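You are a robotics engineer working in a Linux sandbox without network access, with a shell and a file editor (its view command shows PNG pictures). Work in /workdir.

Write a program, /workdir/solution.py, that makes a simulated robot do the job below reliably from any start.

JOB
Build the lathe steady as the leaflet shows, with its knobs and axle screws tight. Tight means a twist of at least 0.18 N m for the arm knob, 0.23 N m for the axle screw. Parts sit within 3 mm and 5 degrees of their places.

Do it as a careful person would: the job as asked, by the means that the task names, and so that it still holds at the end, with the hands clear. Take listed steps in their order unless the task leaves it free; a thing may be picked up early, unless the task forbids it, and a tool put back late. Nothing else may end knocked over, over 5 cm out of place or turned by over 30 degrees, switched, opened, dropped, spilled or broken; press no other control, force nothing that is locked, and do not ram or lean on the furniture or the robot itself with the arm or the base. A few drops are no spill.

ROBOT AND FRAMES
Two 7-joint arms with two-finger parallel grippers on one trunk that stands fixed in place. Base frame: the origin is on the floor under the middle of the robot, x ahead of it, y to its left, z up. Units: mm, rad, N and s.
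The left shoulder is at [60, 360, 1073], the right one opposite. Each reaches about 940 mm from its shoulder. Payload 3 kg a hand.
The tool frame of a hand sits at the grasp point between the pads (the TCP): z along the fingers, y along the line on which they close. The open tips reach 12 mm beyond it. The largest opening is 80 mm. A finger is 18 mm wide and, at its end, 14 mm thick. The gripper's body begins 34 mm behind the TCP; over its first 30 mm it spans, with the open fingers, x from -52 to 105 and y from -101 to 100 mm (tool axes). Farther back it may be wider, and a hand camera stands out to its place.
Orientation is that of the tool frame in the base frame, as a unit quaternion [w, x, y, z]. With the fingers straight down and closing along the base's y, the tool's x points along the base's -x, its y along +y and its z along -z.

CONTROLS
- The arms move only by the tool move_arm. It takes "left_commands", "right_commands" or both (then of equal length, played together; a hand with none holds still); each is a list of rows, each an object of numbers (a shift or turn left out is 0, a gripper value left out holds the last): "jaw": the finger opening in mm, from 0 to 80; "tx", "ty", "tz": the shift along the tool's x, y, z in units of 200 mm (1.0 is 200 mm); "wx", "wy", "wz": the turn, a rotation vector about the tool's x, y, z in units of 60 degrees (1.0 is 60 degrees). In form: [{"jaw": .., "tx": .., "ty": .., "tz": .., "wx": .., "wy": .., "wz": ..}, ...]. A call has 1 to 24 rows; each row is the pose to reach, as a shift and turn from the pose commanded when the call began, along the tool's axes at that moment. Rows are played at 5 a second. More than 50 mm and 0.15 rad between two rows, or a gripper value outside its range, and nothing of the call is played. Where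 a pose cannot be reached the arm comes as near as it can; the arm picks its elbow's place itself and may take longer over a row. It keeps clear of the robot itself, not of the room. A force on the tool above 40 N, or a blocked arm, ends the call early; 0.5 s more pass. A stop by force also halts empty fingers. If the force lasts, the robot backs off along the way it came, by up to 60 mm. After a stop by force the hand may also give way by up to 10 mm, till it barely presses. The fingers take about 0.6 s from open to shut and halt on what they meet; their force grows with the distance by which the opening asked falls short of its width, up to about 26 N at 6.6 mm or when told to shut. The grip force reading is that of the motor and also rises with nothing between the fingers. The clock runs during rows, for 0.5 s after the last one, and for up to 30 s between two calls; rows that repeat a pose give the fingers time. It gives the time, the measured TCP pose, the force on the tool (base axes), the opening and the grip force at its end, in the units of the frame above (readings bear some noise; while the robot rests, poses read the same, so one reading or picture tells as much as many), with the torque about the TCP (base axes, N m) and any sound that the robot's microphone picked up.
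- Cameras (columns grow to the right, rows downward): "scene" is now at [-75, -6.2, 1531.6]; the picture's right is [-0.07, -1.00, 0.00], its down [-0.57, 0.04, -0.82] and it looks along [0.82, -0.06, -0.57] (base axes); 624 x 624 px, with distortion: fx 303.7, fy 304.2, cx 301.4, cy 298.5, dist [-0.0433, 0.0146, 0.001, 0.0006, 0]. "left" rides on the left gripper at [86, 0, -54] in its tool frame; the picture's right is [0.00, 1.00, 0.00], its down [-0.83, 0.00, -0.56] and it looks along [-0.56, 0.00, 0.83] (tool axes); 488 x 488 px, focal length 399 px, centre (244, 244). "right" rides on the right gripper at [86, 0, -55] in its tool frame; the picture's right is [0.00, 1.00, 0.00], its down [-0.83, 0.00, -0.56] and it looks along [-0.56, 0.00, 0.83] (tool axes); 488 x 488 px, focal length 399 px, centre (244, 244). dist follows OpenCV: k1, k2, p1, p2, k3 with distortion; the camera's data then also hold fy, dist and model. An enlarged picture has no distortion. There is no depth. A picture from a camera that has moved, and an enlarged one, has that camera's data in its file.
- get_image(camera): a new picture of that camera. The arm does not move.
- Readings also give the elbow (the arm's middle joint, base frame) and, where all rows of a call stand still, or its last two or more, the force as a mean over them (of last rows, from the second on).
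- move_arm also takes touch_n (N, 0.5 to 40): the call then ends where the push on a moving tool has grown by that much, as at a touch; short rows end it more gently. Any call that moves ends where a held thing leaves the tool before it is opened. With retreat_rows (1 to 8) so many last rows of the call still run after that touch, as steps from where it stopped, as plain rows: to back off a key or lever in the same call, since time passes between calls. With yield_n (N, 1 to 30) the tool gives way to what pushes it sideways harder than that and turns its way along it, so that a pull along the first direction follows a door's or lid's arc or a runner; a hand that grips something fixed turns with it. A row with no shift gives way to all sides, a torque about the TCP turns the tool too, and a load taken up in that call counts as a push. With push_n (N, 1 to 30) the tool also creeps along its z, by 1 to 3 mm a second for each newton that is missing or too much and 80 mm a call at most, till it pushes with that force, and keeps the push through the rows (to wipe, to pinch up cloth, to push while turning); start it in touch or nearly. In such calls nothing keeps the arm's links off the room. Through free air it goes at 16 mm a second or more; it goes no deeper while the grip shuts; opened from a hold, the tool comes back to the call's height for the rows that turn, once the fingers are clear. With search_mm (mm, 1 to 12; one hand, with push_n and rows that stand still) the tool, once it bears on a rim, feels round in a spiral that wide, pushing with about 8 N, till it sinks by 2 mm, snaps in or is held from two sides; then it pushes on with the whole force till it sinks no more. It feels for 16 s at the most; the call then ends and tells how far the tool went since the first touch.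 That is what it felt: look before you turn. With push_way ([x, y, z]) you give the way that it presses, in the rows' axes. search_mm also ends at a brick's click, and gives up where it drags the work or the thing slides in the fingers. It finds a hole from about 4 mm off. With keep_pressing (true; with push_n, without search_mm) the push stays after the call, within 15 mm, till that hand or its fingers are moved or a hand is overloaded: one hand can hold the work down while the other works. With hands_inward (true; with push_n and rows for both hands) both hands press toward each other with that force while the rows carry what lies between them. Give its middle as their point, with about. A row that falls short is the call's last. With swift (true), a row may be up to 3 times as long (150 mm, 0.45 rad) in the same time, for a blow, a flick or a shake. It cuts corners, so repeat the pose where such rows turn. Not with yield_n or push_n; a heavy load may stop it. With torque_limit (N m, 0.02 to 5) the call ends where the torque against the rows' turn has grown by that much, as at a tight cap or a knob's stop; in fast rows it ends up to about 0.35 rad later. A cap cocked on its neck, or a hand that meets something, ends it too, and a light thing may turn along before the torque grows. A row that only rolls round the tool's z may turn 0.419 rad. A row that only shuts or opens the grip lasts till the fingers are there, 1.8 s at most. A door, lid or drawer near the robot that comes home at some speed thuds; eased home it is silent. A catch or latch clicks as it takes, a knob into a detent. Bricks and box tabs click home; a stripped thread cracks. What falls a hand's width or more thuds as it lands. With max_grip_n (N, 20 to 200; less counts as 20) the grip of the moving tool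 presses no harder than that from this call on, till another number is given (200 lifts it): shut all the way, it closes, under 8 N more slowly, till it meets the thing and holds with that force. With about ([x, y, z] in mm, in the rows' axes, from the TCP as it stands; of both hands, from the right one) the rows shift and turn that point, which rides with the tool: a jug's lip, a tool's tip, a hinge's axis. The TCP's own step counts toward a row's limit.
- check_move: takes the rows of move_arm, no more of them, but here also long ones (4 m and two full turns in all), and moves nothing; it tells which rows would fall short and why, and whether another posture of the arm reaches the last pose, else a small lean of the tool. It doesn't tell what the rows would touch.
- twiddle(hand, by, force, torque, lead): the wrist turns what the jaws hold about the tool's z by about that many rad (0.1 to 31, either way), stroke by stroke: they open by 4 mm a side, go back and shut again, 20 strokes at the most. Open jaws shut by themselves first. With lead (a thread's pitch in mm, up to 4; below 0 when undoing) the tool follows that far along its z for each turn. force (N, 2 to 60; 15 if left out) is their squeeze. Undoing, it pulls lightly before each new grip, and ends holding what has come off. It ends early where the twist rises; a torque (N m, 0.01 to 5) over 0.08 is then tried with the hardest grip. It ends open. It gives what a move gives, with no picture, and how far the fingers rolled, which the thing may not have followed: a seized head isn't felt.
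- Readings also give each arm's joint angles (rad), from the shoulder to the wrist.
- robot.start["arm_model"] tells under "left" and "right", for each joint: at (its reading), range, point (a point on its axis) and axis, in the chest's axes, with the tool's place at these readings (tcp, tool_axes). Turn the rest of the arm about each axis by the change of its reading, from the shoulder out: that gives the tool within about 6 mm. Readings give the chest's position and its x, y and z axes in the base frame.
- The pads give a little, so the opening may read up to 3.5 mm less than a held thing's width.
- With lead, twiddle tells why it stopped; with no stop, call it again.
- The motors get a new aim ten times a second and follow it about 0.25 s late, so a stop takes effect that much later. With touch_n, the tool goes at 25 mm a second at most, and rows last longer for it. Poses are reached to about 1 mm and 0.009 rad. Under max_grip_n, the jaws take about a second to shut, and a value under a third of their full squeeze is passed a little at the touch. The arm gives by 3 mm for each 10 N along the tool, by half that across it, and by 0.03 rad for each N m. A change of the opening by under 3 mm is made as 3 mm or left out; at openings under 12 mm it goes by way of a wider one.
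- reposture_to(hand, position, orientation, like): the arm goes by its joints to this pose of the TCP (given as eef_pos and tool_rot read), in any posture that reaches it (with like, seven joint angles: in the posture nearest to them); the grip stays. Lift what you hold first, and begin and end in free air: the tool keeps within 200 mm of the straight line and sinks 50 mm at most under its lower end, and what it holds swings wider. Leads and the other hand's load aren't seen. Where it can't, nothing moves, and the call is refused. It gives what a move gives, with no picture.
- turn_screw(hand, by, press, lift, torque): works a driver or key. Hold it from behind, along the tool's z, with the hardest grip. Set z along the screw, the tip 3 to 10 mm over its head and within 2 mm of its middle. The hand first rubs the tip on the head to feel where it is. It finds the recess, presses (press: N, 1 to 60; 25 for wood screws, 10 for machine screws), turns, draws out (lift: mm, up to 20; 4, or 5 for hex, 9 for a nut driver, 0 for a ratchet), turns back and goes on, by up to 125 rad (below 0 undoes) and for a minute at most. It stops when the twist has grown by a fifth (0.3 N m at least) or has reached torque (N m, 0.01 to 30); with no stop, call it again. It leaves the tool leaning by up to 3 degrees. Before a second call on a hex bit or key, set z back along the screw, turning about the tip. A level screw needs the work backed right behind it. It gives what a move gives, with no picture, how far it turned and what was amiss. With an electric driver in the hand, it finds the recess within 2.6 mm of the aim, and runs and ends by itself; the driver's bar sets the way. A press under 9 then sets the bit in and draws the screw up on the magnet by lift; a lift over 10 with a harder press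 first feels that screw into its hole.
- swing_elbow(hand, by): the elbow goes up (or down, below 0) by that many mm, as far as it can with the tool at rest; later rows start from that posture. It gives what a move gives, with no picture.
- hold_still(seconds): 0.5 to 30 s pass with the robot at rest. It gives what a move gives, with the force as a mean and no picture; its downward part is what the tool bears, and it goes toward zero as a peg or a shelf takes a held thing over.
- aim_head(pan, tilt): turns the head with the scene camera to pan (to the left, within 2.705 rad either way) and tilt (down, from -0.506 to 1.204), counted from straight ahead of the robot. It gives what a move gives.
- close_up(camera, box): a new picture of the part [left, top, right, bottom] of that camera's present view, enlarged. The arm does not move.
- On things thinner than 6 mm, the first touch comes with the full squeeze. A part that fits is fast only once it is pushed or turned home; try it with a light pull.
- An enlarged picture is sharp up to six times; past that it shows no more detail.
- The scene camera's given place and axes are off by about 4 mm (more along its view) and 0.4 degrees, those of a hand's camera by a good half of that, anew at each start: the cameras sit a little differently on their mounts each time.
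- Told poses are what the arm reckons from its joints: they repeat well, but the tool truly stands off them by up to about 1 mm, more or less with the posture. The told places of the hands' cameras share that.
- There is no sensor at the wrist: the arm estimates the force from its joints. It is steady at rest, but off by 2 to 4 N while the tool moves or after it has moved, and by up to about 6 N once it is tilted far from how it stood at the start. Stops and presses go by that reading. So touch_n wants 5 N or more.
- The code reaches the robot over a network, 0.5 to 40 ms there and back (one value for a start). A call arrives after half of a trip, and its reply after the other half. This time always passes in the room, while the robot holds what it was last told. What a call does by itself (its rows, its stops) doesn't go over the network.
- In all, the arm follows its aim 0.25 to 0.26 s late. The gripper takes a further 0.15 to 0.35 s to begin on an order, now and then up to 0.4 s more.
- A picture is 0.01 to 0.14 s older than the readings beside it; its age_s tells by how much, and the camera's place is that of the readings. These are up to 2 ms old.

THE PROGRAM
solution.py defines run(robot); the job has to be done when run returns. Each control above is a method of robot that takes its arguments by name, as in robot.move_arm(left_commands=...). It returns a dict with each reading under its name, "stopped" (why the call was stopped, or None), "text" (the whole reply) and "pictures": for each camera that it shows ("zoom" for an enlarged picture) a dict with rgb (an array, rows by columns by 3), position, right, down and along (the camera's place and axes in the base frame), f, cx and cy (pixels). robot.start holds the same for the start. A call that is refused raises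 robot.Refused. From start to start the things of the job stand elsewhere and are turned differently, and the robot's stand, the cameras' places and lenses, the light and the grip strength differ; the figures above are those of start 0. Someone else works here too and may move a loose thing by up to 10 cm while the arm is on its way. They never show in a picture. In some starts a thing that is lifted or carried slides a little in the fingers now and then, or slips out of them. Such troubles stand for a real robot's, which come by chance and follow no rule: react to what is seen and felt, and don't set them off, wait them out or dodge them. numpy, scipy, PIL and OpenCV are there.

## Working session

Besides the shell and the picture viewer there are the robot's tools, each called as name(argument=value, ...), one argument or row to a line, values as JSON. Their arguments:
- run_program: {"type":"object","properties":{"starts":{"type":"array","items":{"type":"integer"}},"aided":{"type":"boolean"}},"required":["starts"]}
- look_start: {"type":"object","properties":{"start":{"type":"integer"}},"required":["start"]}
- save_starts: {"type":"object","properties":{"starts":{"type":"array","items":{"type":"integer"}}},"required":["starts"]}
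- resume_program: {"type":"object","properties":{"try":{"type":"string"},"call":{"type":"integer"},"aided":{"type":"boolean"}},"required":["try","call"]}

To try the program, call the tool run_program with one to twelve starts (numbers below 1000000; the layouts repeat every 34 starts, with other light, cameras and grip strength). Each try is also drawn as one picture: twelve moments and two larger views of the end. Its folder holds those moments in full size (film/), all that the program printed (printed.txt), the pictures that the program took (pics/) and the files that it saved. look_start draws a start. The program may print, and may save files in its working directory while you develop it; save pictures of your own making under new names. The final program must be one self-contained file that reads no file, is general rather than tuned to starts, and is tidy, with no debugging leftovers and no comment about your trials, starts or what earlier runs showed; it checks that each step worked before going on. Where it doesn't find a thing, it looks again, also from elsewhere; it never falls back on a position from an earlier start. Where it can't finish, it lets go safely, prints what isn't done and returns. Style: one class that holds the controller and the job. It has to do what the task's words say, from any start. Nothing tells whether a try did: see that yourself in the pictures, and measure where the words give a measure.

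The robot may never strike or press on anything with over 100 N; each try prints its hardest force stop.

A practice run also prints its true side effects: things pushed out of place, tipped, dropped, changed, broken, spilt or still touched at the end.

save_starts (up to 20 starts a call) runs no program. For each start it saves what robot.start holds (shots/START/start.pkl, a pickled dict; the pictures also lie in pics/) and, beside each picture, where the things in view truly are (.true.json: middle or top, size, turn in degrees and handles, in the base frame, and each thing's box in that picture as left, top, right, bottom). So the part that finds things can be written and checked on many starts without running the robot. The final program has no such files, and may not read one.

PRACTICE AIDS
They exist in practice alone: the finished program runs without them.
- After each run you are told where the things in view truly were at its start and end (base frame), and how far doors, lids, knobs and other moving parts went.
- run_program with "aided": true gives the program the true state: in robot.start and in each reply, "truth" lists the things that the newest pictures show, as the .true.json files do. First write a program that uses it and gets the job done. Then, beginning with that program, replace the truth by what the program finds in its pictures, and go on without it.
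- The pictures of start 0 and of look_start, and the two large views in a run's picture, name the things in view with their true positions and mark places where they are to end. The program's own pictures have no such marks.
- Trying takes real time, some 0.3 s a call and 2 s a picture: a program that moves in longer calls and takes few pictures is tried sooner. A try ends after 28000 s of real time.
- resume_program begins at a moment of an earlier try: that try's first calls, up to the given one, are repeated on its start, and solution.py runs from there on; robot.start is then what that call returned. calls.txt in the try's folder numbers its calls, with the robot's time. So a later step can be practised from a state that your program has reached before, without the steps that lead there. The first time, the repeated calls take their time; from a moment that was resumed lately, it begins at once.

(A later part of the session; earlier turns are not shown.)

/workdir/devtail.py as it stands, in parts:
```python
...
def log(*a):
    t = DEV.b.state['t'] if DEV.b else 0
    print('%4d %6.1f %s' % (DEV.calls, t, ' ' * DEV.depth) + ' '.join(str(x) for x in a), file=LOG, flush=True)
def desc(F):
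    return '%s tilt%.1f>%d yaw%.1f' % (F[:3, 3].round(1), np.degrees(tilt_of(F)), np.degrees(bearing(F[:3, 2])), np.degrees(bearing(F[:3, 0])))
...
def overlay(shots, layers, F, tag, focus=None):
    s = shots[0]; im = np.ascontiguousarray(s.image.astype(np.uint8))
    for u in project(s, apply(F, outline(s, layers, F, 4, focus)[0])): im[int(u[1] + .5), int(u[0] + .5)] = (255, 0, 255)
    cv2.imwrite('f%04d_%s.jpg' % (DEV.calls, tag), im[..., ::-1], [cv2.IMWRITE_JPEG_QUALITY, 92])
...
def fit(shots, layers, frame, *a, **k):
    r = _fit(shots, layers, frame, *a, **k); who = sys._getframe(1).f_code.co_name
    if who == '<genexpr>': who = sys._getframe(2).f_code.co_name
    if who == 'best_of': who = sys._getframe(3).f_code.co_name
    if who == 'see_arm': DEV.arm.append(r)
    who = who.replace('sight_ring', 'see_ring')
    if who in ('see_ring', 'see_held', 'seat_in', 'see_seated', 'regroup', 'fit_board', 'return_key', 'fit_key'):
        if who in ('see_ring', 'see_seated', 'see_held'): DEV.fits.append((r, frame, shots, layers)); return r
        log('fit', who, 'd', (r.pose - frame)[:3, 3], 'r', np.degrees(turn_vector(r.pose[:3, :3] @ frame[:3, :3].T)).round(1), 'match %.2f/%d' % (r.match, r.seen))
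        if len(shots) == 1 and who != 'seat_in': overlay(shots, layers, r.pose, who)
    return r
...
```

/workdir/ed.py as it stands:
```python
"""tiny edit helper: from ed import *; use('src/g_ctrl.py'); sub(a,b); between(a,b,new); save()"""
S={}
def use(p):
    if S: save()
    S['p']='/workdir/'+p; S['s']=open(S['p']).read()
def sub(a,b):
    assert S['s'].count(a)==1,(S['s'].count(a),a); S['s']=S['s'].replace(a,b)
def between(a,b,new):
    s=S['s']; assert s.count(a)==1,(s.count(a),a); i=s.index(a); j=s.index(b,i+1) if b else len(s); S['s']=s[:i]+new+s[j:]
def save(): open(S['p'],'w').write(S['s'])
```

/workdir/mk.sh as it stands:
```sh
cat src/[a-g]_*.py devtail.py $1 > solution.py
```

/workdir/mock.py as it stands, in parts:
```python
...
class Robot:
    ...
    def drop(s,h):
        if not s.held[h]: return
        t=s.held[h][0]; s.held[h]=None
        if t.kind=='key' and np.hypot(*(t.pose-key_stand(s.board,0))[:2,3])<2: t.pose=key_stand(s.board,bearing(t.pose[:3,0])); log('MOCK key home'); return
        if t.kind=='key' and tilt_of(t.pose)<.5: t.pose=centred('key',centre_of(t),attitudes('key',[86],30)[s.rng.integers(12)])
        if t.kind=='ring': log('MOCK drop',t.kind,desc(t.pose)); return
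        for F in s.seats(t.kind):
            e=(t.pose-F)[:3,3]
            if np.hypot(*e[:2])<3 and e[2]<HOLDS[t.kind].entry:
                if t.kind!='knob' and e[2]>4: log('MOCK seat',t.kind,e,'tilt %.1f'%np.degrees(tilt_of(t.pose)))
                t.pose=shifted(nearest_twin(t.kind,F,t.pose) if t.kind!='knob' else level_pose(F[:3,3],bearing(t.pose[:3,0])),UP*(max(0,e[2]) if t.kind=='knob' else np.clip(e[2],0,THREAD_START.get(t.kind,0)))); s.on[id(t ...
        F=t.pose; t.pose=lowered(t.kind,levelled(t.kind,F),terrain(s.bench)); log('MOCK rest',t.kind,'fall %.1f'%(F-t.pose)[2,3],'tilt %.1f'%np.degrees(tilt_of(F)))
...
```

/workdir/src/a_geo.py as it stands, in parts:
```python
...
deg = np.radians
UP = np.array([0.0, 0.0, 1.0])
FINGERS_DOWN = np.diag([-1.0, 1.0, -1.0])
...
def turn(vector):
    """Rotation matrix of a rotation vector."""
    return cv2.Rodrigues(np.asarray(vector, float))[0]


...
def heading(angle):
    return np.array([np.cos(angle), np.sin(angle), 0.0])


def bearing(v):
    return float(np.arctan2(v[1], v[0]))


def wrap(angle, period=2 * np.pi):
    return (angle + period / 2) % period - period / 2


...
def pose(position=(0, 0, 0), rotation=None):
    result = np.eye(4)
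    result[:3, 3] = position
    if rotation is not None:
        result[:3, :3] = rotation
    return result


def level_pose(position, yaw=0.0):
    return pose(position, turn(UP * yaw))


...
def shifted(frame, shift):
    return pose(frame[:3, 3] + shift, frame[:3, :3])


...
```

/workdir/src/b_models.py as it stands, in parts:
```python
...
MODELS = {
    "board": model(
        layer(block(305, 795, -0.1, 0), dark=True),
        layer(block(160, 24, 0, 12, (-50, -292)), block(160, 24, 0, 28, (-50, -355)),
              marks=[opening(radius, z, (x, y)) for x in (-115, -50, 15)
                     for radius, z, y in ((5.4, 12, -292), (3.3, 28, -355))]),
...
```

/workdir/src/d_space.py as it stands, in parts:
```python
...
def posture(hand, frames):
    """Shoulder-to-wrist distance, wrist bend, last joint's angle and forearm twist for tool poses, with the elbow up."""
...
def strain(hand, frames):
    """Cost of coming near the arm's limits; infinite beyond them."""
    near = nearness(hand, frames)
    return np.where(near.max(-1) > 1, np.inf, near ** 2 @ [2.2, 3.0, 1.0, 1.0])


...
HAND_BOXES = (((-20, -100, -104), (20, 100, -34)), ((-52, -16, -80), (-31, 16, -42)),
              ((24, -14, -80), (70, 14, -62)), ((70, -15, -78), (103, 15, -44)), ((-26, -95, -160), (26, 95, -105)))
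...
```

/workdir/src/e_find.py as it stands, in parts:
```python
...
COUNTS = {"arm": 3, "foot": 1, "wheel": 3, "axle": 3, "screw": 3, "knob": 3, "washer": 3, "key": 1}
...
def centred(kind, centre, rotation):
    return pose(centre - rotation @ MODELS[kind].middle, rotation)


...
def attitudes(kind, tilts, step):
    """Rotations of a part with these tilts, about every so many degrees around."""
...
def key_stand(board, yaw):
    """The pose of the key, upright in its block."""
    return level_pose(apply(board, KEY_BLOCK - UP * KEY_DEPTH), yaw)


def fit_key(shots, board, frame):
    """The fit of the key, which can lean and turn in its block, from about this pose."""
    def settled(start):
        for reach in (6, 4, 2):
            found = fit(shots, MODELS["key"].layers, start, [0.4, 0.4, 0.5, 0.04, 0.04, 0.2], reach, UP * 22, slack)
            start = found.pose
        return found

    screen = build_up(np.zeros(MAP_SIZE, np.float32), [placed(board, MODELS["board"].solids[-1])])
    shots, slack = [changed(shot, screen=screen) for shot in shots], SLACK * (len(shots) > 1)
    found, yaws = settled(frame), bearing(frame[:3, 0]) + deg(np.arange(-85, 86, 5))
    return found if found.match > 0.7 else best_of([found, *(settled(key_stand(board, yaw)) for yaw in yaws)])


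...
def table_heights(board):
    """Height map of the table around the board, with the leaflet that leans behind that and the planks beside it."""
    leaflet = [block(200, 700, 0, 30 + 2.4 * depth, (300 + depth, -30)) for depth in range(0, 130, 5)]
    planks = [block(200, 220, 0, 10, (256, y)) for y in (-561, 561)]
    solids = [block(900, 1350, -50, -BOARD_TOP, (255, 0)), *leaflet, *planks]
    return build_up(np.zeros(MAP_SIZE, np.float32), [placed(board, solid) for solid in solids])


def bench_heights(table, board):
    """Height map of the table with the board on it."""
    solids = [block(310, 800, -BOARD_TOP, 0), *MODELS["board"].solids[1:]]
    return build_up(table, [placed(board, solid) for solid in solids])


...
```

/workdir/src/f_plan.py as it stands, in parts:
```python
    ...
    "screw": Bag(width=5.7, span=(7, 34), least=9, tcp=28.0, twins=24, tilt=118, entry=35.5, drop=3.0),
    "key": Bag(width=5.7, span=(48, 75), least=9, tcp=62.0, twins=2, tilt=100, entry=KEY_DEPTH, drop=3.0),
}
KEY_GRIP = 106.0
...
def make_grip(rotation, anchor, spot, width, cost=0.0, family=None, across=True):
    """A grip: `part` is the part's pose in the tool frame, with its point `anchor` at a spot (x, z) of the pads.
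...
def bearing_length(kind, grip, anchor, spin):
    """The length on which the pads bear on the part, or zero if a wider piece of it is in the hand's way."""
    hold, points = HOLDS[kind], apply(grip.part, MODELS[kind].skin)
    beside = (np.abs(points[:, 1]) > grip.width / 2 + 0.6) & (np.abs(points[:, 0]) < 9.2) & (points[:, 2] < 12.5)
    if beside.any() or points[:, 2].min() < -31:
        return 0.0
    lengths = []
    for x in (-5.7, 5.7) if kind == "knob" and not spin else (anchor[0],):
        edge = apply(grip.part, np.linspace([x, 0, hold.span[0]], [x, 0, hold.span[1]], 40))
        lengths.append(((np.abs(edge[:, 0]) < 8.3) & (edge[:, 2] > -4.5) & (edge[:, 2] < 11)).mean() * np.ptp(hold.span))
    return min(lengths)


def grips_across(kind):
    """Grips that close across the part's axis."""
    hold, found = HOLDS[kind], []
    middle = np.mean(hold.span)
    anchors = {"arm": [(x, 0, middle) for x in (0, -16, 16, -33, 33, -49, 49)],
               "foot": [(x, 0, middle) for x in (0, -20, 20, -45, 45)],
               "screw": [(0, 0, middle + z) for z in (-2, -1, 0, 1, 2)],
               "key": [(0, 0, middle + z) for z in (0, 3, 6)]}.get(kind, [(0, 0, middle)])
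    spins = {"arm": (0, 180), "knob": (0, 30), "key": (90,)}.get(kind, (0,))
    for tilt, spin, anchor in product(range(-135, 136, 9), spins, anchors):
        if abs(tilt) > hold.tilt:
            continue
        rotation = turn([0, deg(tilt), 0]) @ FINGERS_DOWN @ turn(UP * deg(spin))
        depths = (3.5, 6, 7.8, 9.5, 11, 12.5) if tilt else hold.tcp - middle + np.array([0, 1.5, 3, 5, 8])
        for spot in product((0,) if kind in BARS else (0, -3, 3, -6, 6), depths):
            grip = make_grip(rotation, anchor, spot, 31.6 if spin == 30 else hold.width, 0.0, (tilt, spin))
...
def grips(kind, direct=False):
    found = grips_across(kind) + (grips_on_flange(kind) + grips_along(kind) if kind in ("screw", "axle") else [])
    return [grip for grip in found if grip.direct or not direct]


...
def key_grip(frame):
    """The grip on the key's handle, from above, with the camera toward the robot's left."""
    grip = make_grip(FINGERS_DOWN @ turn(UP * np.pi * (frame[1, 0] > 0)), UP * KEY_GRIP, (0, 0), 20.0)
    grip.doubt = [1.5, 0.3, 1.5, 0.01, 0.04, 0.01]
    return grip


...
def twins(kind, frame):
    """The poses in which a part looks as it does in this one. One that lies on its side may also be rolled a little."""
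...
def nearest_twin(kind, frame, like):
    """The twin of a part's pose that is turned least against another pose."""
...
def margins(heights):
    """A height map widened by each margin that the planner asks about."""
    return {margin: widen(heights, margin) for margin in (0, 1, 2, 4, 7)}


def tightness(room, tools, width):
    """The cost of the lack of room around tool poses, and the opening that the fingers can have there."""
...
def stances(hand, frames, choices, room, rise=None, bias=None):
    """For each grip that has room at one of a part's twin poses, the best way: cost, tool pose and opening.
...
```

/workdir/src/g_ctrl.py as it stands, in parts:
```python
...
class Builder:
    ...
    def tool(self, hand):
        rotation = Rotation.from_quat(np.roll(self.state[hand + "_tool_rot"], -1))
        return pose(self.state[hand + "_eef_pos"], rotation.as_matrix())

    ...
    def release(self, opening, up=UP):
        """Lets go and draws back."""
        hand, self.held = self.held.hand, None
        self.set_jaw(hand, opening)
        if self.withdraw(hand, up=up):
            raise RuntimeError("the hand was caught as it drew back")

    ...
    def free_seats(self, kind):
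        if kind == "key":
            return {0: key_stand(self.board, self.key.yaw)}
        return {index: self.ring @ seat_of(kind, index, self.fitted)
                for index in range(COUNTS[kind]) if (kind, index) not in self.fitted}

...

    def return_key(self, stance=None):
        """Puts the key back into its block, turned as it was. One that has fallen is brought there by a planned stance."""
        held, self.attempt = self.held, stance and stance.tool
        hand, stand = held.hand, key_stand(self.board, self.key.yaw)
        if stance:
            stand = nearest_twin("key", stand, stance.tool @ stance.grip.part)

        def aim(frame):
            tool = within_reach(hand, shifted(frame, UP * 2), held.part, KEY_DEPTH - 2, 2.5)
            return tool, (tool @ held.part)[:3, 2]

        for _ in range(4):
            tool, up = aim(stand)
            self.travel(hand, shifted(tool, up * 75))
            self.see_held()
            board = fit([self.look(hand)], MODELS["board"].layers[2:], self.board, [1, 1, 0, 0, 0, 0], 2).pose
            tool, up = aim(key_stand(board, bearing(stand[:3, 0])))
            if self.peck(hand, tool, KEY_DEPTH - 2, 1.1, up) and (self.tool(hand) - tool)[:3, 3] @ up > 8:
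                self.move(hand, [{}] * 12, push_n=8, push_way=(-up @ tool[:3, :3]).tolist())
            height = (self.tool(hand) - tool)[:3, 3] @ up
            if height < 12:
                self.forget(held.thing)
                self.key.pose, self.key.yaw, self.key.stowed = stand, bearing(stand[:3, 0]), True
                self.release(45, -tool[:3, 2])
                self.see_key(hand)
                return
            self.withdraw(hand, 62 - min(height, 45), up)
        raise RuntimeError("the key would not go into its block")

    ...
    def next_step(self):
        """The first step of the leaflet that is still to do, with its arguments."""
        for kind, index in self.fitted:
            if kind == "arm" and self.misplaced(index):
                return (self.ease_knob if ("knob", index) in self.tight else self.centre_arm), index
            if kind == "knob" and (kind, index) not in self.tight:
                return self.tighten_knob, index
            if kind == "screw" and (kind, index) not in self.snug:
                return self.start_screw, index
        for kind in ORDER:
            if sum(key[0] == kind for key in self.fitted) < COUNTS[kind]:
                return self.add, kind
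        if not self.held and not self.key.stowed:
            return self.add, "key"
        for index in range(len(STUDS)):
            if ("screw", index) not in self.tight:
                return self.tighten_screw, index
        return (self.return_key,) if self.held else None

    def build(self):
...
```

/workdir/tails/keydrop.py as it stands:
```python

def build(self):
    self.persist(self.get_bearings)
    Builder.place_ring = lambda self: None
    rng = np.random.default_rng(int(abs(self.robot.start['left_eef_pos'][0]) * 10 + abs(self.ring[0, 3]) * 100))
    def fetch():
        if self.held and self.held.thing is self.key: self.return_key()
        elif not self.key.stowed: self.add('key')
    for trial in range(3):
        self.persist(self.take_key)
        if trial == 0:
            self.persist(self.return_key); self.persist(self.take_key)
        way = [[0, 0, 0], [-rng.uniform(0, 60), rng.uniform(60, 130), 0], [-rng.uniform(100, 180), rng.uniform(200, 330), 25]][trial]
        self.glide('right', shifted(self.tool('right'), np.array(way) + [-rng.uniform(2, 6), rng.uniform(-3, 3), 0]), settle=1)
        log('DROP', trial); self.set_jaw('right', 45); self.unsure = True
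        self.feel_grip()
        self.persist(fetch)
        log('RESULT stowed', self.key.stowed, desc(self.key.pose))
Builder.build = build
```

```bash
cd /workdir && sed -i "s/key_stand(s.board,0))\[:2,3\])<2:/key_stand(s.board,0))[:2,3])<6 and t.pose[2,3]<770:/" mock.py; sed -i "s/self.persist(self.return_key); self.persist(self.take_key)/self.persist(fetch); self.persist(self.take_key)/" tails/keydrop.py; ./mk.sh tails/keydrop.py; (OMP_NUM_THREADS=1 timeout 500 python3 mock.py 1005 /workdir/tails/keydrop.py; sed -n '/DROP/,$p' /tmp/mock1005/log.txt | grep -v -E "fit_key|^ +[0-9]+ +[0-9.]+ +(arm|foot|wheel|axle|screw|knob|washer)( \[|$)" | cut -c1-290 | head -70)
```

```text
Setback: the seat of the key is out of reach
Setback: the seat of the key is out of reach
Setback: the seat of the key is out of reach
Setback: the seat of the key is out of reach
Setback: the seat of the key is out of reach
Setback: the seat of the key is out of reach
Setback: the seat of the key is out of reach
Setback: the seat of the key is out of reach
Giving up: too many setbacks
Not done: foot 1 is not mounted; arm 1 is not mounted; arm 2 is not mounted; arm 3 is not mounted; washer 1 is not mounted; washer 2 is not mounted; washer 3 is not mounted; knob 1 is not mounted; knob 2 is not mounted; knob 3 is not mounted; axle 1 is not mounted; axle 2 is not mounted; axle 3 is not mounted; wheel 1 is not mounted; wheel 2 is not mounted; wheel 3 is not mounted; screw 1 is not mounted; screw 2 is not mounted; screw 3 is not mounted; the key is not in its block
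  75   99.3 DROP 0
  75   99.3 MOCK rest key fall 72.0 tilt 86.0
  77  101.1 >regroup
  97  126.7  fit fit_board d [ 0.01 -0.09  0.  ] r [-0.  0. -0.] match 0.97/1957
  97  126.7  fit regroup d [ 0.   -0.09 -0.  ] r [ 0. -0. -0.] match 0.99/2662
  97  126.7  stock: ring [761.  -67.2 749.7] tilt0.0>-92 yaw-90.1 key [ 870.7 -344.   751.9] tilt0.3>-92 yaw89.9 missing {}
  97  126.7      key [ 861 -347  798] t85 m0.78;
  97  126.7 >add key
  97  126.7   !! plan RuntimeError('the seat of the key is out of reach') 
  97  126.7 >regroup
 118  155.4  fit fit_board d [ 0.02 -0.06  0.  ] r [-0. -0. -0.] match 0.97/1957
 118  155.4  fit regroup d [ 0.04  0.01 -0.  ] r [0. 0. 0.] match 0.99/2663
 118  155.4  stock: ring [761.1 -67.2 749.7] tilt0.0>-80 yaw-90.1 key [ 870.7 -344.   751.9] tilt0.3>-92 yaw89.9 missing {}
 118  155.4      key [ 861 -347  798] t86 m0.75;
 118  155.4 >add key
 118  155.4   !! plan RuntimeError('the seat of the key is out of reach') 
 118  155.4 >regroup
 139  184.1  fit fit_board d [ 0.   -0.05  0.  ] r [-0. -0.  0.] match 0.98/1957
 139  184.1  fit regroup d [-0.04  0.01 -0.  ] r [ 0.  0. -0.] match 0.99/2664
 139  184.1  stock: ring [761.  -67.1 749.7] tilt0.0>-74 yaw-90.1 key [ 870.7 -344.   751.9] tilt0.3>-92 yaw89.9 missing {}
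 139  184.1      key [ 861 -347  798] t85 m0.76;
 139  184.1 >add key
 139  184.1   !! plan RuntimeError('the seat of the key is out of reach') 
 139  184.1 >regroup
 160  212.8  fit fit_board d [ 0.01 -0.08  0.  ] r [-0. -0. -0.] match 0.98/1925
 160  212.8  fit regroup d [ 0.03 -0.03 -0.  ] r [ 0.  0. -0.] match 0.99/2662
 160  212.8  stock: ring [761.1 -67.2 749.7] tilt0.0>-74 yaw-90.1 key [ 870.7 -344.   751.9] tilt0.3>-92 yaw89.9 missing {}
 160  212.8      key [ 861 -347  798] t85 m0.81;
 160  212.8 >add key
 160  212.8   !! plan RuntimeError('the seat of the key is out of reach') 
 160  212.8 >regroup
 181  241.5  fit fit_board d [ 0.01 -0.05  0.  ] r [-0. -0. -0.] match 0.97/1957
 181  241.5  fit regroup d [-0.02  0.02 -0.  ] r [0. 0. 0.] match 0.99/2661
 181  241.5  stock: ring [761.  -67.2 749.7] tilt0.0>-65 yaw-90.1 key [ 870.7 -344.   751.9] tilt0.3>-92 yaw89.9 missing {}
 181  241.5      key [ 861 -347  798] t85 m0.77;
 181  241.5 >add key
 181  241.5   !! plan RuntimeError('the seat of the key is out of reach') 
 181  241.5 >regroup
 202  270.2  fit fit_board d [ 0.02 -0.11  0.  ] r [-0.  0.  0.] match 0.98/1957
 202  270.2  fit regroup d [ 0.06 -0.06 -0.  ] r [0. 0. 0.] match 0.99/2665
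 202  270.2  stock: ring [761.1 -67.2 749.7] tilt0.0>-58 yaw-90.1 key [ 870.7 -344.   751.9] tilt0.3>-92 yaw89.9 missing {}
 202  270.2      key [ 861 -347  798] t86 m0.81;
 202  270.2 >add key
 202  270.2   !! plan RuntimeError('the seat of the key is out of reach') 
 202  270.2 >regroup
 223  298.9  fit fit_board d [ 0.05 -0.04  0.  ] r [-0. -0. -0.] match 0.98/1957
 223  298.9  fit regroup d [-0.03  0.03 -0.  ] r [ 0.  0. -0.] match 0.99/2664
 223  298.9  stock: ring [761.1 -67.2 749.7] tilt0.0>-54 yaw-90.1 key [ 870.7 -344.   751.9] tilt0.3>-92 yaw89.9 missing {}
 223  298.9      key [ 861 -347  798] t85 m0.78;
 223  298.9 >add key
 223  298.9   !! plan RuntimeError('the seat of the key is out of reach') 
 223  298.9 >regroup
 244  327.6  fit fit_board d [ 0.02 -0.07  0.  ] r [-0.  0. -0.] match 0.97/1936
 244  327.6  fit regroup d [-0.01 -0.01 -0.  ] r [ 0.  0. -0.] match 0.99/2663
 244  327.6  stock: ring [761.1 -67.2 749.7] tilt0.0>-54 yaw-90.1 key [ 870.7 -344.   751.9] tilt0.3>-92 yaw89.9 missing {}
 244  327.6      key [ 861 -347  798] t85 m0.77;
 244  327.6 >add key
 244  327.6   !! plan RuntimeError('the seat of the key is out of reach') 
 244  327.6 >wind_up
 247  335.3 END undone ['foot 1 is not mounted', 'arm 1 is not mounted', 'arm 2 is not mounted', 'arm 3 is not mounted', 'washer 1 is not mounted', 'washer 2 is not mounted', 'washer 3 is not mounted', 'knob 1 is not mounted', 'knob 2 is not mounted', 'knob 3 is not mounted', 'axle 1 is no
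```

```bash
cd /workdir && cat > /tmp/t.py <<'EOF'
exec(open('/workdir/dev.py').read())
np.set_printoptions(precision=2, suppress=True, linewidth=200)
from collections import Counter
G=grips('key',True); print(len(G),len(grips('key')),sorted(Counter(g.family[0] for g in grips_across('key')).items()))
B=level_pose([755,-50,749],0); room=margins(bench_heights(table_heights(B),B))
for fam in sorted({g.family[0] for g in G}):
    g=[g for g in G if g.family[0]==fam][0]
    for F in twins('key',key_stand(B,np.pi/2)):
        T=shifted(F,UP*2)@g.tool
        if T[0,2]>0: print(fam,T[:3,3],[np.round(x,2) for x in posture('right',T)],strain('right',T),tightness(room,T[None],5.7))
EOF
python3 /tmp/t.py
```

```text
82 312 [(-99, 42), (-90, 36), (-81, 37), (-72, 21), (-63, 20), (63, 20), (72, 21), (81, 37), (90, 36), (99, 42)]
-72 [ 861.67 -340.    815.58] [np.float64(641.54), np.float64(0.5), np.float64(-0.08), np.float64(3.1)] inf (array([0.]), array([21.7]))
-63 [ 861.88 -340.    816.09] [np.float64(662.81), np.float64(0.23), np.float64(-0.09), np.float64(3.07)] inf (array([0.]), array([21.7]))
63 [ 861.88 -340.    816.09] [np.float64(662.81), np.float64(0.23), np.float64(-3.23), np.float64(3.07)] inf (array([inf]), array([0.]))
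72 [ 861.67 -340.    815.58] [np.float64(641.54), np.float64(0.5), np.float64(-3.22), np.float64(3.1)] inf (array([inf]), array([0.]))
```

```bash
cd /workdir && cat > /tmp/e.py <<'EOF'
from ed import *
use('src/f_plan.py')
sub('''    if beside.any() or points[:, 2].min() < -31:
''','''    if beside.any() or any(((points + 3 > low) & (points - 3 < high)).all(1).any() for low, high in HAND_BOXES):
''')
sub('''"key": [(0, 0, middle + z) for z in (0, 3, 6)]}''','''"key": [(0, 0, middle + z) for z in (-6, -3, 0, 3)]}''')
sub('span=(48, 75)','span=(44, 75)')
save()
EOF
PYTHONPATH=. python3 /tmp/e.py; cat >> /tmp/t.py <<'EOF'
print({k:len(grips(k)) for k in COUNTS})
for yaw in (15,30,45,60,90):
    S=stances('right',twins('key',key_stand(B,np.pi/2+deg(yaw))),G,room); d={}
    for s in S.values(): d[s.grip.family[0]]=min(d.get(s.grip.family[0],99),round(s.cost,1))
    print(yaw,d)
for az in range(0,360,45):
    F=centred('key',np.array([760,-200,756.3]),turn(UP*deg(az))@attitudes('key',[86],30)[0])
    S=stances('right',twins('key',F),G,room,0.0); d={}
    for s in S.values(): d[s.grip.family[0]]=min(d.get(s.grip.family[0],99),round(s.cost,1))
    print('pick',az,d)
EOF
python3 /tmp/t.py | sed 's/np.float64//g'; python3 - <<'EOF'
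import glob
for f in sorted(glob.glob('/workdir/src_bak13/[a-g]_*.py')): exec(open(f).read())
print({k:len(grips(k)) for k in COUNTS})
EOF
```

```text
369 855 [(-99, 84), (-90, 76), (-81, 83), (-72, 71), (-63, 58), (-54, 42), (-45, 25), (45, 6), (54, 38), (63, 58), (72, 71), (81, 83), (90, 76), (99, 84)]
-72 [ 861.67 -340.    807.58] [(642.96), (0.5), (-0.08), (3.1)] inf (array([0.]), array([21.7]))
-63 [ 861.88 -340.    808.09] [(663.89), (0.24), (-0.09), (3.07)] inf (array([inf]), array([0.]))
-54 [ 862.17 -340.    808.56] [(688.96), (0.07), (0.39), (1.0)] inf (array([inf]), array([0.]))
-45 [ 860.76 -340.    810.74] [(683.41), (0.16), (-1.26), (0.43)] 2.898170525851991 (array([0.]), array([21.7]))
45 [ 857.22 -340.    814.28] [(676.86), (0.14), (1.83), (0.53)] inf (array([0.07]), array([21.7]))
54 [ 860.15 -340.    810.03] [(688.32), (0.06), (-3.01), (0.69)] inf (array([inf]), array([0.]))
63 [ 861.88 -340.    808.09] [(663.89), (0.24), (-3.23), (3.07)] inf (array([inf]), array([0.]))
72 [ 861.67 -340.    807.58] [(642.96), (0.5), (-3.22), (3.1)] inf (array([inf]), array([0.]))
{'arm': 516, 'foot': 238, 'wheel': 307, 'axle': 786, 'screw': 1650, 'knob': 912, 'washer': 306, 'key': 855}
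15 {-54: (11.4)}
30 {-63: (3.8), -54: (4.0), -72: (5.0), -45: (5.0)}
45 {-54: (1.6), -45: (1.7), -63: (1.9), -72: (2.6)}
60 {45: (1.2), -45: (1.2), -54: (1.5), 54: (1.6), -63: (1.9), -72: (2.3)}
90 {}
pick 0 {72: (0.2), -72: (0.6), 63: (5.8), -63: (6.2)}
pick 45 {72: (0.1), 63: (2.8)}
pick 90 {72: (0.2), 63: (0.4), 54: (0.6), 45: (1.1)}
pick 135 {72: (0.6), -72: (0.7), 45: (0.9), 54: (0.9), 63: (1.0), -63: (1.2)}
pick 180 {-72: (3.0), 72: (3.2), -63: (8.5), 63: (8.8)}
pick 225 {-72: (1.5), -63: (4.5), 45: (4.7), 54: (5.8)}
pick 270 {-72: (0.3), 72: (0.5), -63: (0.5), 63: (0.6), 54: (0.8), 45: (1.0)}
pick 315 {72: (0.3), -72: (0.5), 63: (0.5), -63: (0.6), 54: (3.6)}
{'arm': 460, 'foot': 183, 'wheel': 307, 'axle': 786, 'screw': 1650, 'knob': 912, 'washer': 306}
```

```bash
cd /workdir && cat > /tmp/e.py <<'EOF'
from ed import *
use('src/f_plan.py')
sub('''    """The grip on the key's handle, from above, with the camera toward the robot's left."""
    grip = make_grip(FINGERS_DOWN @ turn(UP * np.pi * (frame[1, 0] > 0)), UP * KEY_GRIP, (0, 0), 20.0)
''','''    """The grip on the key's handle, from above, the way round that suits the right wrist."""
    grip = make_grip(FINGERS_DOWN @ turn(UP * np.pi * (frame[:3, 0] @ heading(deg(160)) > 0)), UP * KEY_GRIP, (0, 0), 20.0)
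''')
save()
use('src/g_ctrl.py')
sub('''        if kind == "key":
            return {0: key_stand(self.board, self.key.yaw)}
''','''        if kind == "key":  # held by its shaft, it can only be brought in from one side
            return {index: key_stand(self.board, self.key.yaw + deg(angle)) for index, angle in enumerate((45, 60, -50))}
''')
sub('''        hand, stand = held.hand, key_stand(self.board, self.key.yaw)
        if stance:
            stand = nearest_twin("key", stand, stance.tool @ stance.grip.part)
''','''        yaw = bearing((stance.tool @ stance.grip.part)[:3, 0]) if stance else bearing(self.key.pose[:3, 0]) - self.key_turn()
        hand, stand = held.hand, key_stand(self.board, yaw)
''')
sub('''key_stand(board, bearing(stand[:3, 0])))''','''key_stand(board, yaw))''')
sub('''self.key.pose, self.key.yaw, self.key.stowed = stand, bearing(stand[:3, 0]), True''','''self.key.pose, self.key.stowed = stand, True''')
sub('''    def return_key(self, stance=None):''','''    def key_turn(self):
        """How far the key, as it last stood in its block, is turned from how it stood at first."""
        return wrap(bearing(self.key.pose[:3, 0]) - self.key.yaw, np.pi)

    def return_key(self, stance=None):''')
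sub('''        return (self.return_key,) if self.held else None
''','''        if self.held or abs(self.key_turn()) > deg(15):
            return (self.return_key if self.held else self.take_key,)
        return None
''')
save()
EOF
PYTHONPATH=. python3 /tmp/e.py; grep -n "def wrap" -A3 src/a_geo.py; ./mk.sh tails/keydrop.py; (OMP_NUM_THREADS=1 timeout 500 python3 mock.py 1005 /workdir/tails/keydrop.py | cut -c1-100 | uniq; sed -n '/DROP/,$p' /tmp/mock1005/log.txt | grep -v -E "fit |stock|^ +[0-9]+ +[0-9.]+ +(arm|foot|wheel|axle|screw|knob|washer)( \[|$)" | cut -c1-290 | head -50)
```

```text
53:def wrap(angle, period=2 * np.pi):
54-    return (angle + period / 2) % period - period / 2
55-
56-
  75   99.3 DROP 0
  75   99.3 MOCK rest key fall 72.0 tilt 86.0
  77  101.1 >regroup
  97  126.7      key [ 861 -347  798] t85 m0.78;
  97  126.7 >add key
  97  126.7  <plan PLAN idx None cost 11.0 | key [ 861.  -289.9  794.5] tilt86.0>-90 yaw-2.3 m0.78 | pick right [ 839.5 -391.4  821.2] yaw0 lean0>53 g(0, 0)[-28.5   6.  103.1] open40 | put right [ 666.2 -580.1  766.2] yaw62 lean18>60 g(0, 0)[-28.5   6.  103.1] open40 (6s)
 100  133.3   seen key [ 861.1 -289.9  794.4] tilt86.0>-90 yaw-1.8 m0.75 d [-0.05  0.05 -0.1 ]
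 103  137.6   lower right off [-0.06  0.05  0.06] rot 0.0 F [0, 0, 0] str 693
 104  138.5   shut 21.3
 105  140.6  <pick True 
 110  147.6   lower right off [-0.06  0.02 -0.01] rot 0.0 F [0, 0, 0] str 567
 110  147.6   MOCK rest key fall -9.0 tilt 85.9
 112  150.6  <plan PLAN idx 0 cost 5.5 | key [ 591.1 -506.   753.6] tilt86.0>-30 yaw61.1 m0.78 | pick right [ 644.7 -536.6  763.3] yaw149 lean23>156 g(-63, 90)[ 0.  -5.3 62.2] open21 | put right [ 866.9 -348.5  815.9] yaw-135 lean62>44 g(-63, 90)[ 0.  -5.3 62.2] open21 
 114  154.1   seen key [ 592.6 -503.4  755.5] tilt86.0>-29 yaw61.5 m0.79 d [1.58 2.67 1.86]
 117  158.2   lower right off [0.04 0.02 0.03] rot 0.0 F [0, 0, 0] str 617
 118  159.1   shut 4.0
 119  161.2  <pick True 
 119  161.2  >return_key right [ 866.9 -348.5  815.9] yaw-135 lean62>44 g(-63, 90)[ 0.  -5.3 62.2] open21
 127  177.4   lower right off [-0.01  0.03 -0.52] rot 0.0 F [0, 0, 0] str 655
 127  177.4   MOCK key home
 128  178.3   MOCK COLLISION -61.6 [ 832.1 -383.1  840.4] yaw-135 lean62>44
 130  180.4 RESULT stowed True [ 870.3 -345.   751.5] tilt0.1>18 yaw-23.8
 130  180.4 >take_key
 136  189.9  lower right off [0.05 0.07 0.09] rot 0.0 F [0, 0, 0] str 716
 137  190.8  shut 20.2
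 139  194.2 DROP 1
 139  194.2 MOCK rest key fall 69.9 tilt 86.0
 141  196.0 >regroup
 161  220.8      key [ 811 -289  801] t85 m0.77;
 161  220.8 >add key
 161  220.8  <plan PLAN idx 0 cost 13.7 | key [ 782.7 -239.5  796.6] tilt86.0>-59 yaw30.0 m0.77 | pick right [ 812.7 -295.5  807.1] yaw126 lean36>94 g(-54, 90)[ 0.  -6.3 64.1] open21 | put right [ 866.2 -349.2  817.8] yaw-135 lean54>44 g(-54, 90)[ 0.  -6.3 64.1] open10 
 163  224.1   seen key [ 782.6 -239.7  796.8] tilt86.0>-60 yaw30.0 m0.78 d [-0.05 -0.13  0.23]
 166  228.2   lower right off [ 0.02 -0.05  0.02] rot 0.0 F [0, 0, 0] str 686
 167  229.1   shut 3.9000000000000004
 168  231.2  <pick True 
 168  231.2  >return_key right [ 866.2 -349.2  817.8] yaw-135 lean54>44 g(-54, 90)[ 0.  -6.3 64.1] open10
 176  246.6   lower right off [ 0.02 -0.   -0.58] rot 0.0 F [0, 0, 0] str 656
 176  246.6   MOCK key home
 177  247.5   MOCK COLLISION -60.1 [ 834.7 -380.6  849.6] yaw-135 lean53>44
 179  249.6 RESULT stowed True [ 870.3 -345.2  751.5] tilt0.3>42 yaw-63.2
 179  249.6 >take_key
 185  257.9  lower right off [ 0.02 -0.05 -0.05] rot 0.0 F [0, 0, 0] str 709
 186  258.8  shut 20.1
 188  263.4 DROP 2
 188  263.4 MOCK rest key fall 138.4 tilt 86.0
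 190  265.2 >regroup
 210  290.4      key
 210  290.4 >add key
 246  324.6      key [722 -31 774] t81 m0.48;
 246  324.6  >inspect key [770.8  -2.9 765.8] tilt81.9>-150 yaw-60.1 m0.48
```

```bash
cd /workdir && cat > /tmp/e.py <<'EOF'
from ed import *
use('src/g_ctrl.py')
sub('''self.release(45, -tool[:3, 2])''','''self.release(stance.opening if stance else 45, -tool[:3, 2])''')
save()
EOF
PYTHONPATH=. python3 /tmp/e.py; sed -i "s/'seat_in', 'see_seated', 'regroup', 'fit_board', 'return_key', 'fit_key'/'seat_in', 'see_seated', 'regroup', 'fit_board', 'return_key'/" devtail.py; cat >> devtail.py <<'EOF'
_fit_key = fit_key
def fit_key(shots, board, frame):
    r = _fit_key(shots, board, frame); log('fit_key', desc(r.pose), 'match %.2f/%d' % (r.match, r.seen))
    if len(shots) == 1: overlay(shots, MODELS['key'].layers, r.pose, 'fit_key')
    return r
EOF
./mk.sh tails/keydrop.py; python3 -c "import solution"
```

```text
(no output)
```

run_program(
  starts=[68,72,74,75],
)

```text
start 68: the program ran to its end; ended at 2822 s after 1735 calls; force stops 0; side effects: none; picture: runs/032_start68/film.png
truly, at the start (base frame, mm): steady ring middle [755.0, -50.0, 772.0], turned -90.0 degrees; steady foot middle [804.0, 264.0, 764.0], turned 89.0 degrees; slotted arm middle [629.0, 373.0, 752.0], turned 88.0 degrees; clamp washer middle [592.0, 214.0, 750.0], turned 93.0 degrees; brass axle middle [751.0, -444.0, 764.0], turned -178.0 degrees; steady wheel middle [608.0, -292.0, 758.0], turned 27.0 degrees; slotted arm middle [695.0, 275.0, 755.0], turned -90.0 degrees; clamp washer middle [900.0, 260.0, 753.0], turned -52.0 degrees; brass axle middle [831.0, -323.0, 764.0], turned 82.0 degrees; steady wheel middle [719.0, -496.0, 749.0], turned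 165.0 degrees; slotted arm middle [755.0, 275.0, 755.0], turned -90.0 degrees; clamp washer middle [811.0, 132.0, 753.0], turned -50.0 degrees; brass axle middle [826.0, -280.0, 764.0], turned -69.0 degrees; steady wheel middle [736.0, -310.0, 758.0], turned -134.0 degrees; arm knob middle [882.0, 332.0, 760.0], turned -11.0 degrees; axle screw middle [790.0, -481.0, 746.0], turned 155.0 degrees
truly, at the end (base frame, mm): steady ring middle [755.0, -50.0, 772.0], turned -90.0 degrees; steady foot middle [804.0, 264.0, 764.0], turned 89.0 degrees; slotted arm middle [628.0, 373.0, 752.0], turned 88.0 degrees; clamp washer middle [594.0, 214.0, 750.0], turned 90.0 degrees; brass axle middle [751.0, -444.0, 764.0], turned -178.0 degrees; steady wheel middle [608.0, -292.0, 758.0], turned 27.0 degrees; slotted arm middle [695.0, 275.0, 755.0], turned -90.0 degrees; clamp washer middle [900.0, 260.0, 753.0], turned -52.0 degrees; brass axle middle [831.0, -323.0, 764.0], turned 82.0 degrees; steady wheel middle [719.0, -496.0, 749.0], turned 165.0 degrees; slotted arm middle [755.0, 275.0, 755.0], turned -90.0 degrees; clamp washer middle [811.0, 132.0, 753.0], turned -50.0 degrees; brass axle middle [826.0, -280.0, 764.0], turned -69.0 degrees; steady wheel middle [734.0, -310.0, 758.0], turned -133.0 degrees; arm knob middle [882.0, 332.0, 760.0], turned -11.0 degrees; axle screw middle [790.0, -481.0, 746.0], turned 155.0 degrees
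Setback: the key would not go into its block
Setback: the key would not go into its block
Setback: the key would not go into its block
Setback: no key is in sight
Setback: no key is in sight
Setback: no key is in sight
Setback: no key is in sight
Setback: no key is in sight
Setback: no key is in sight
Setback: no key is in sight
Setback: no key is in sight
Giving up: too many setbacks
Not done: foot 1 is not mounted; arm 1 is not mounted; arm 2 is not mounted; arm 3 is not mounted; washer 1 is not mounted; washer 2 is not mounted; washer 3 is not mounted; knob 1 is not mounted; knob 2 is not mounted; knob 3 is not mounted; axle 1 is not mounted; axle 2 is not mounted; axle 3 is not mounted; wheel 1 is not mounted; wheel 2 is not mounted; wheel 3 is not mounted; screw 1 is not mounted; screw 2 is not mounted; screw 3 is not mounted; the key is not in its block

start 72: the program ran to its end; ended at 838 s after 468 calls; force stops 1, the hardest at 40 N; side effects: none; picture: runs/032_start72/film.png
truly, at the start (base frame, mm): steady ring middle [755.0, -150.0, 772.0], turned -90.0 degrees; steady foot middle [815.0, 175.0, 764.0], turned -90.0 degrees; slotted arm middle [724.0, 296.0, 746.0], turned -158.0 degrees; clamp washer middle [592.0, -27.0, 750.0], turned -86.0 degrees; brass axle middle [611.0, -573.0, 755.0], turned -61.0 degrees; steady wheel middle [649.0, -473.0, 758.0], turned -163.0 degrees; slotted arm middle [646.0, 104.0, 755.0], turned 84.0 degrees; clamp washer middle [590.0, 40.0, 749.0], turned 178.0 degrees; brass axle middle [682.0, -573.0, 748.0], turned -163.0 degrees; steady wheel middle [723.0, -383.0, 758.0], turned -81.0 degrees; slotted arm middle [746.0, 145.0, 755.0], turned 86.0 degrees; clamp washer middle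 [771.0, 29.0, 753.0], turned -157.0 degrees; brass axle middle [717.0, -584.0, 755.0], turned -79.0 degrees; steady wheel middle [817.0, -420.0, 758.0], turned 0.0 degrees; arm knob middle [846.0, 286.0, 751.0], turned -4.0 degrees; axle screw middle [767.0, -568.0, 746.0], turned -75.0 degrees
truly, at the end (base frame, mm): steady ring middle [755.0, -151.0, 772.0], turned -90.0 degrees; steady foot middle [815.0, 175.0, 764.0], turned -90.0 degrees; slotted arm middle [724.0, 296.0, 746.0], turned -158.0 degrees; clamp washer middle [592.0, -28.0, 750.0], turned -90.0 degrees; brass axle middle [611.0, -573.0, 755.0], turned -61.0 degrees; steady wheel middle [649.0, -473.0, 758.0], turned -163.0 degrees; slotted arm middle [646.0, 104.0, 755.0], turned 84.0 degrees; clamp washer middle [590.0, 40.0, 749.0], turned 178.0 degrees; brass axle middle [682.0, -573.0, 748.0], turned -163.0 degrees; steady wheel middle [723.0, -383.0, 758.0], turned -81.0 degrees; slotted arm middle [746.0, 145.0, 755.0], turned 86.0 degrees; clamp washer middle [771.0, 29.0, 753.0], turned -157.0 degrees; brass axle middle [717.0, -584.0, 755.0], turned -79.0 degrees; steady wheel middle [817.0, -420.0, 758.0], turned 0.0 degrees; arm knob middle [846.0, 286.0, 751.0], turned -4.0 degrees; axle screw middle [767.0, -568.0, 746.0], turned -75.0 degrees
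Setback: the key is not where it was
Setback: the key is not in the fingers
Setback: the hand was stopped on its way down to the key
Setback: the key would not go into its block
Setback: the key is not in the fingers
Setback: the key is not where it was
Setback: the key is not in the fingers
Setback: the key is not where it was
Giving up: too many setbacks
Not done: foot 1 is not mounted; arm 1 is not mounted; arm 2 is not mounted; arm 3 is not mounted; washer 1 is not mounted; washer 2 is not mounted; washer 3 is not mounted; knob 1 is not mounted; knob 2 is not mounted; knob 3 is not mounted; axle 1 is not mounted; axle 2 is not mounted; axle 3 is not mounted; wheel 1 is not mounted; wheel 2 is not mounted; wheel 3 is not mounted; screw 1 is not mounted; screw 2 is not mounted; screw 3 is not mounted; the key is not in its block

start 74: the program ran to its end; ended at 515 s after 280 calls; force stops 0; side effects: none; picture: runs/032_start74/film.png
truly, at the start (base frame, mm): steady ring middle [755.0, -50.0, 772.0], turned -90.0 degrees; steady foot middle [808.0, 296.0, 764.0], turned 96.0 degrees; slotted arm middle [635.0, 275.0, 755.0], turned -90.0 degrees; clamp washer middle [768.0, 163.0, 753.0], turned -155.0 degrees; brass axle middle [609.0, -314.0, 764.0], turned 1.0 degrees; steady wheel middle [635.0, -272.0, 758.0], turned -90.0 degrees; slotted arm middle [646.0, 397.0, 746.0], turned 178.0 degrees; clamp washer middle [703.0, 120.0, 753.0], turned -113.0 degrees; brass axle middle [635.0, -479.0, 748.0], turned -179.0 degrees; steady wheel middle [714.0, -292.0, 758.0], turned -118.0 degrees; slotted arm middle [691.0, 258.0, 755.0], turned 94.0 degrees; clamp washer middle [827.0, 123.0, 753.0], turned 133.0 degrees; brass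 axle middle [803.0, -358.0, 764.0], turned 99.0 degrees; steady wheel middle [852.0, -443.0, 758.0], turned 21.0 degrees; arm knob middle [751.0, 282.0, 760.0], turned -94.0 degrees; axle screw middle [584.0, -381.0, 746.0], turned 178.0 degrees
truly, at the end (base frame, mm): steady ring middle [755.0, -50.0, 772.0], turned -90.0 degrees; steady foot middle [808.0, 296.0, 764.0], turned 96.0 degrees; slotted arm middle [635.0, 275.0, 755.0], turned -90.0 degrees; clamp washer middle [768.0, 163.0, 753.0], turned -155.0 degrees; brass axle middle [609.0, -314.0, 764.0], turned 1.0 degrees; steady wheel middle [635.0, -272.0, 758.0], turned -90.0 degrees; slotted arm middle [646.0, 397.0, 746.0], turned 178.0 degrees; clamp washer middle [703.0, 120.0, 753.0], turned -113.0 degrees; brass axle middle [635.0, -479.0, 748.0], turned -179.0 degrees; steady wheel middle [714.0, -292.0, 758.0], turned -118.0 degrees; slotted arm middle [691.0, 258.0, 755.0], turned 94.0 degrees; clamp washer middle [827.0, 123.0, 753.0], turned 133.0 degrees; brass axle middle [827.0, -370.0, 757.0], turned 31.0 degrees; steady wheel middle [852.0, -443.0, 758.0], turned 22.0 degrees; arm knob middle [751.0, 282.0, 760.0], turned -94.0 degrees; axle screw middle [584.0, -381.0, 746.0], turned 178.0 degrees
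Not done: foot 1 is not mounted; arm 1 is not mounted; arm 2 is not mounted; arm 3 is not mounted; washer 1 is not mounted; washer 2 is not mounted; washer 3 is not mounted; knob 1 is not mounted; knob 2 is not mounted; knob 3 is not mounted; axle 1 is not mounted; axle 2 is not mounted; axle 3 is not mounted; wheel 1 is not mounted; wheel 2 is not mounted; wheel 3 is not mounted; screw 1 is not mounted; screw 2 is not mounted; screw 3 is not mounted

start 75: the program ran to its end; ended at 2062 s after 1195 calls; force stops 0; side effects: none; picture: runs/032_start75/film.png
truly, at the start (base frame, mm): steady ring middle [755.0, -50.0, 772.0], turned -90.0 degrees; steady foot middle [815.0, 275.0, 764.0], turned -90.0 degrees; slotted arm middle [621.0, 195.0, 755.0], turned -117.0 degrees; clamp washer middle [694.0, 117.0, 753.0], turned 86.0 degrees; brass axle middle [593.0, -491.0, 755.0], turned -64.0 degrees; steady wheel middle [602.0, -387.0, 758.0], turned 3.0 degrees; slotted arm middle [652.0, 334.0, 755.0], turned 41.0 degrees; clamp washer middle [905.0, 338.0, 753.0], turned -60.0 degrees; brass axle middle [601.0, -313.0, 764.0], turned -170.0 degrees; steady wheel middle [743.0, -497.0, 749.0], turned 15.0 degrees; slotted arm middle [798.0, 394.0, 746.0], turned -178.0 degrees; clamp washer middle [592.0, 107.0, 750.0], turned -35.0 degrees; brass axle middle [740.0, -363.0, 764.0], turned -46.0 degrees; steady wheel middle [811.0, -317.0, 758.0], turned -147.0 degrees; arm knob middle [748.0, 340.0, 760.0], turned 100.0 degrees; axle screw middle [817.0, -466.0, 746.0], turned -62.0 degrees
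truly, at the end (base frame, mm): steady ring middle [753.0, -47.0, 772.0], turned -90.0 degrees; steady foot middle [815.0, 278.0, 764.0], turned -90.0 degrees; slotted arm middle [620.0, 198.0, 755.0], turned -117.0 degrees; clamp washer middle [693.0, 120.0, 753.0], turned 86.0 degrees; brass axle middle [593.0, -491.0, 755.0], turned -64.0 degrees; steady wheel middle [598.0, -383.0, 758.0], turned 3.0 degrees; slotted arm middle [652.0, 337.0, 755.0], turned 41.0 degrees; clamp washer middle [905.0, 340.0, 753.0], turned -60.0 degrees; brass axle middle [597.0, -309.0, 764.0], turned -171.0 degrees; steady wheel middle [742.0, -500.0, 749.0], turned 16.0 degrees; slotted arm middle [798.0, 394.0, 746.0], turned -178.0 degrees; clamp washer middle [591.0, 110.0, 750.0], turned -21.0 degrees; brass axle middle [736.0, -360.0, 764.0], turned -47.0 degrees; steady wheel middle [809.0, -311.0, 758.0], turned -150.0 degrees; arm knob middle [748.0, 343.0, 760.0], turned 100.0 degrees; axle screw middle [817.0, -466.0, 746.0], turned -62.0 degrees
Setback: the key is not where it was
Setback: the key did not come away
Setback: the key is not where it was
Setback: the key would not go into its block
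Setback: the key would not go into its block
Setback: the key is not where it was
Setback: the key is not where it was
Setback: no key is in sight
Setback: the key would not go into its block
Setback: the key is not where it was
Setback: the key is not where it was
Setback: the key is not where it was
Setback: the key is not where it was
Giving up: too many setbacks
Not done: foot 1 is not mounted; arm 1 is not mounted; arm 2 is not mounted; arm 3 is not mounted; washer 1 is not mounted; washer 2 is not mounted; washer 3 is not mounted; knob 1 is not mounted; knob 2 is not mounted; knob 3 is not mounted; axle 1 is not mounted; axle 2 is not mounted; axle 3 is not mounted; wheel 1 is not mounted; wheel 2 is not mounted; wheel 3 is not mounted; screw 1 is not mounted; screw 2 is not mounted; screw 3 is not mounted; the key is not in its block
```

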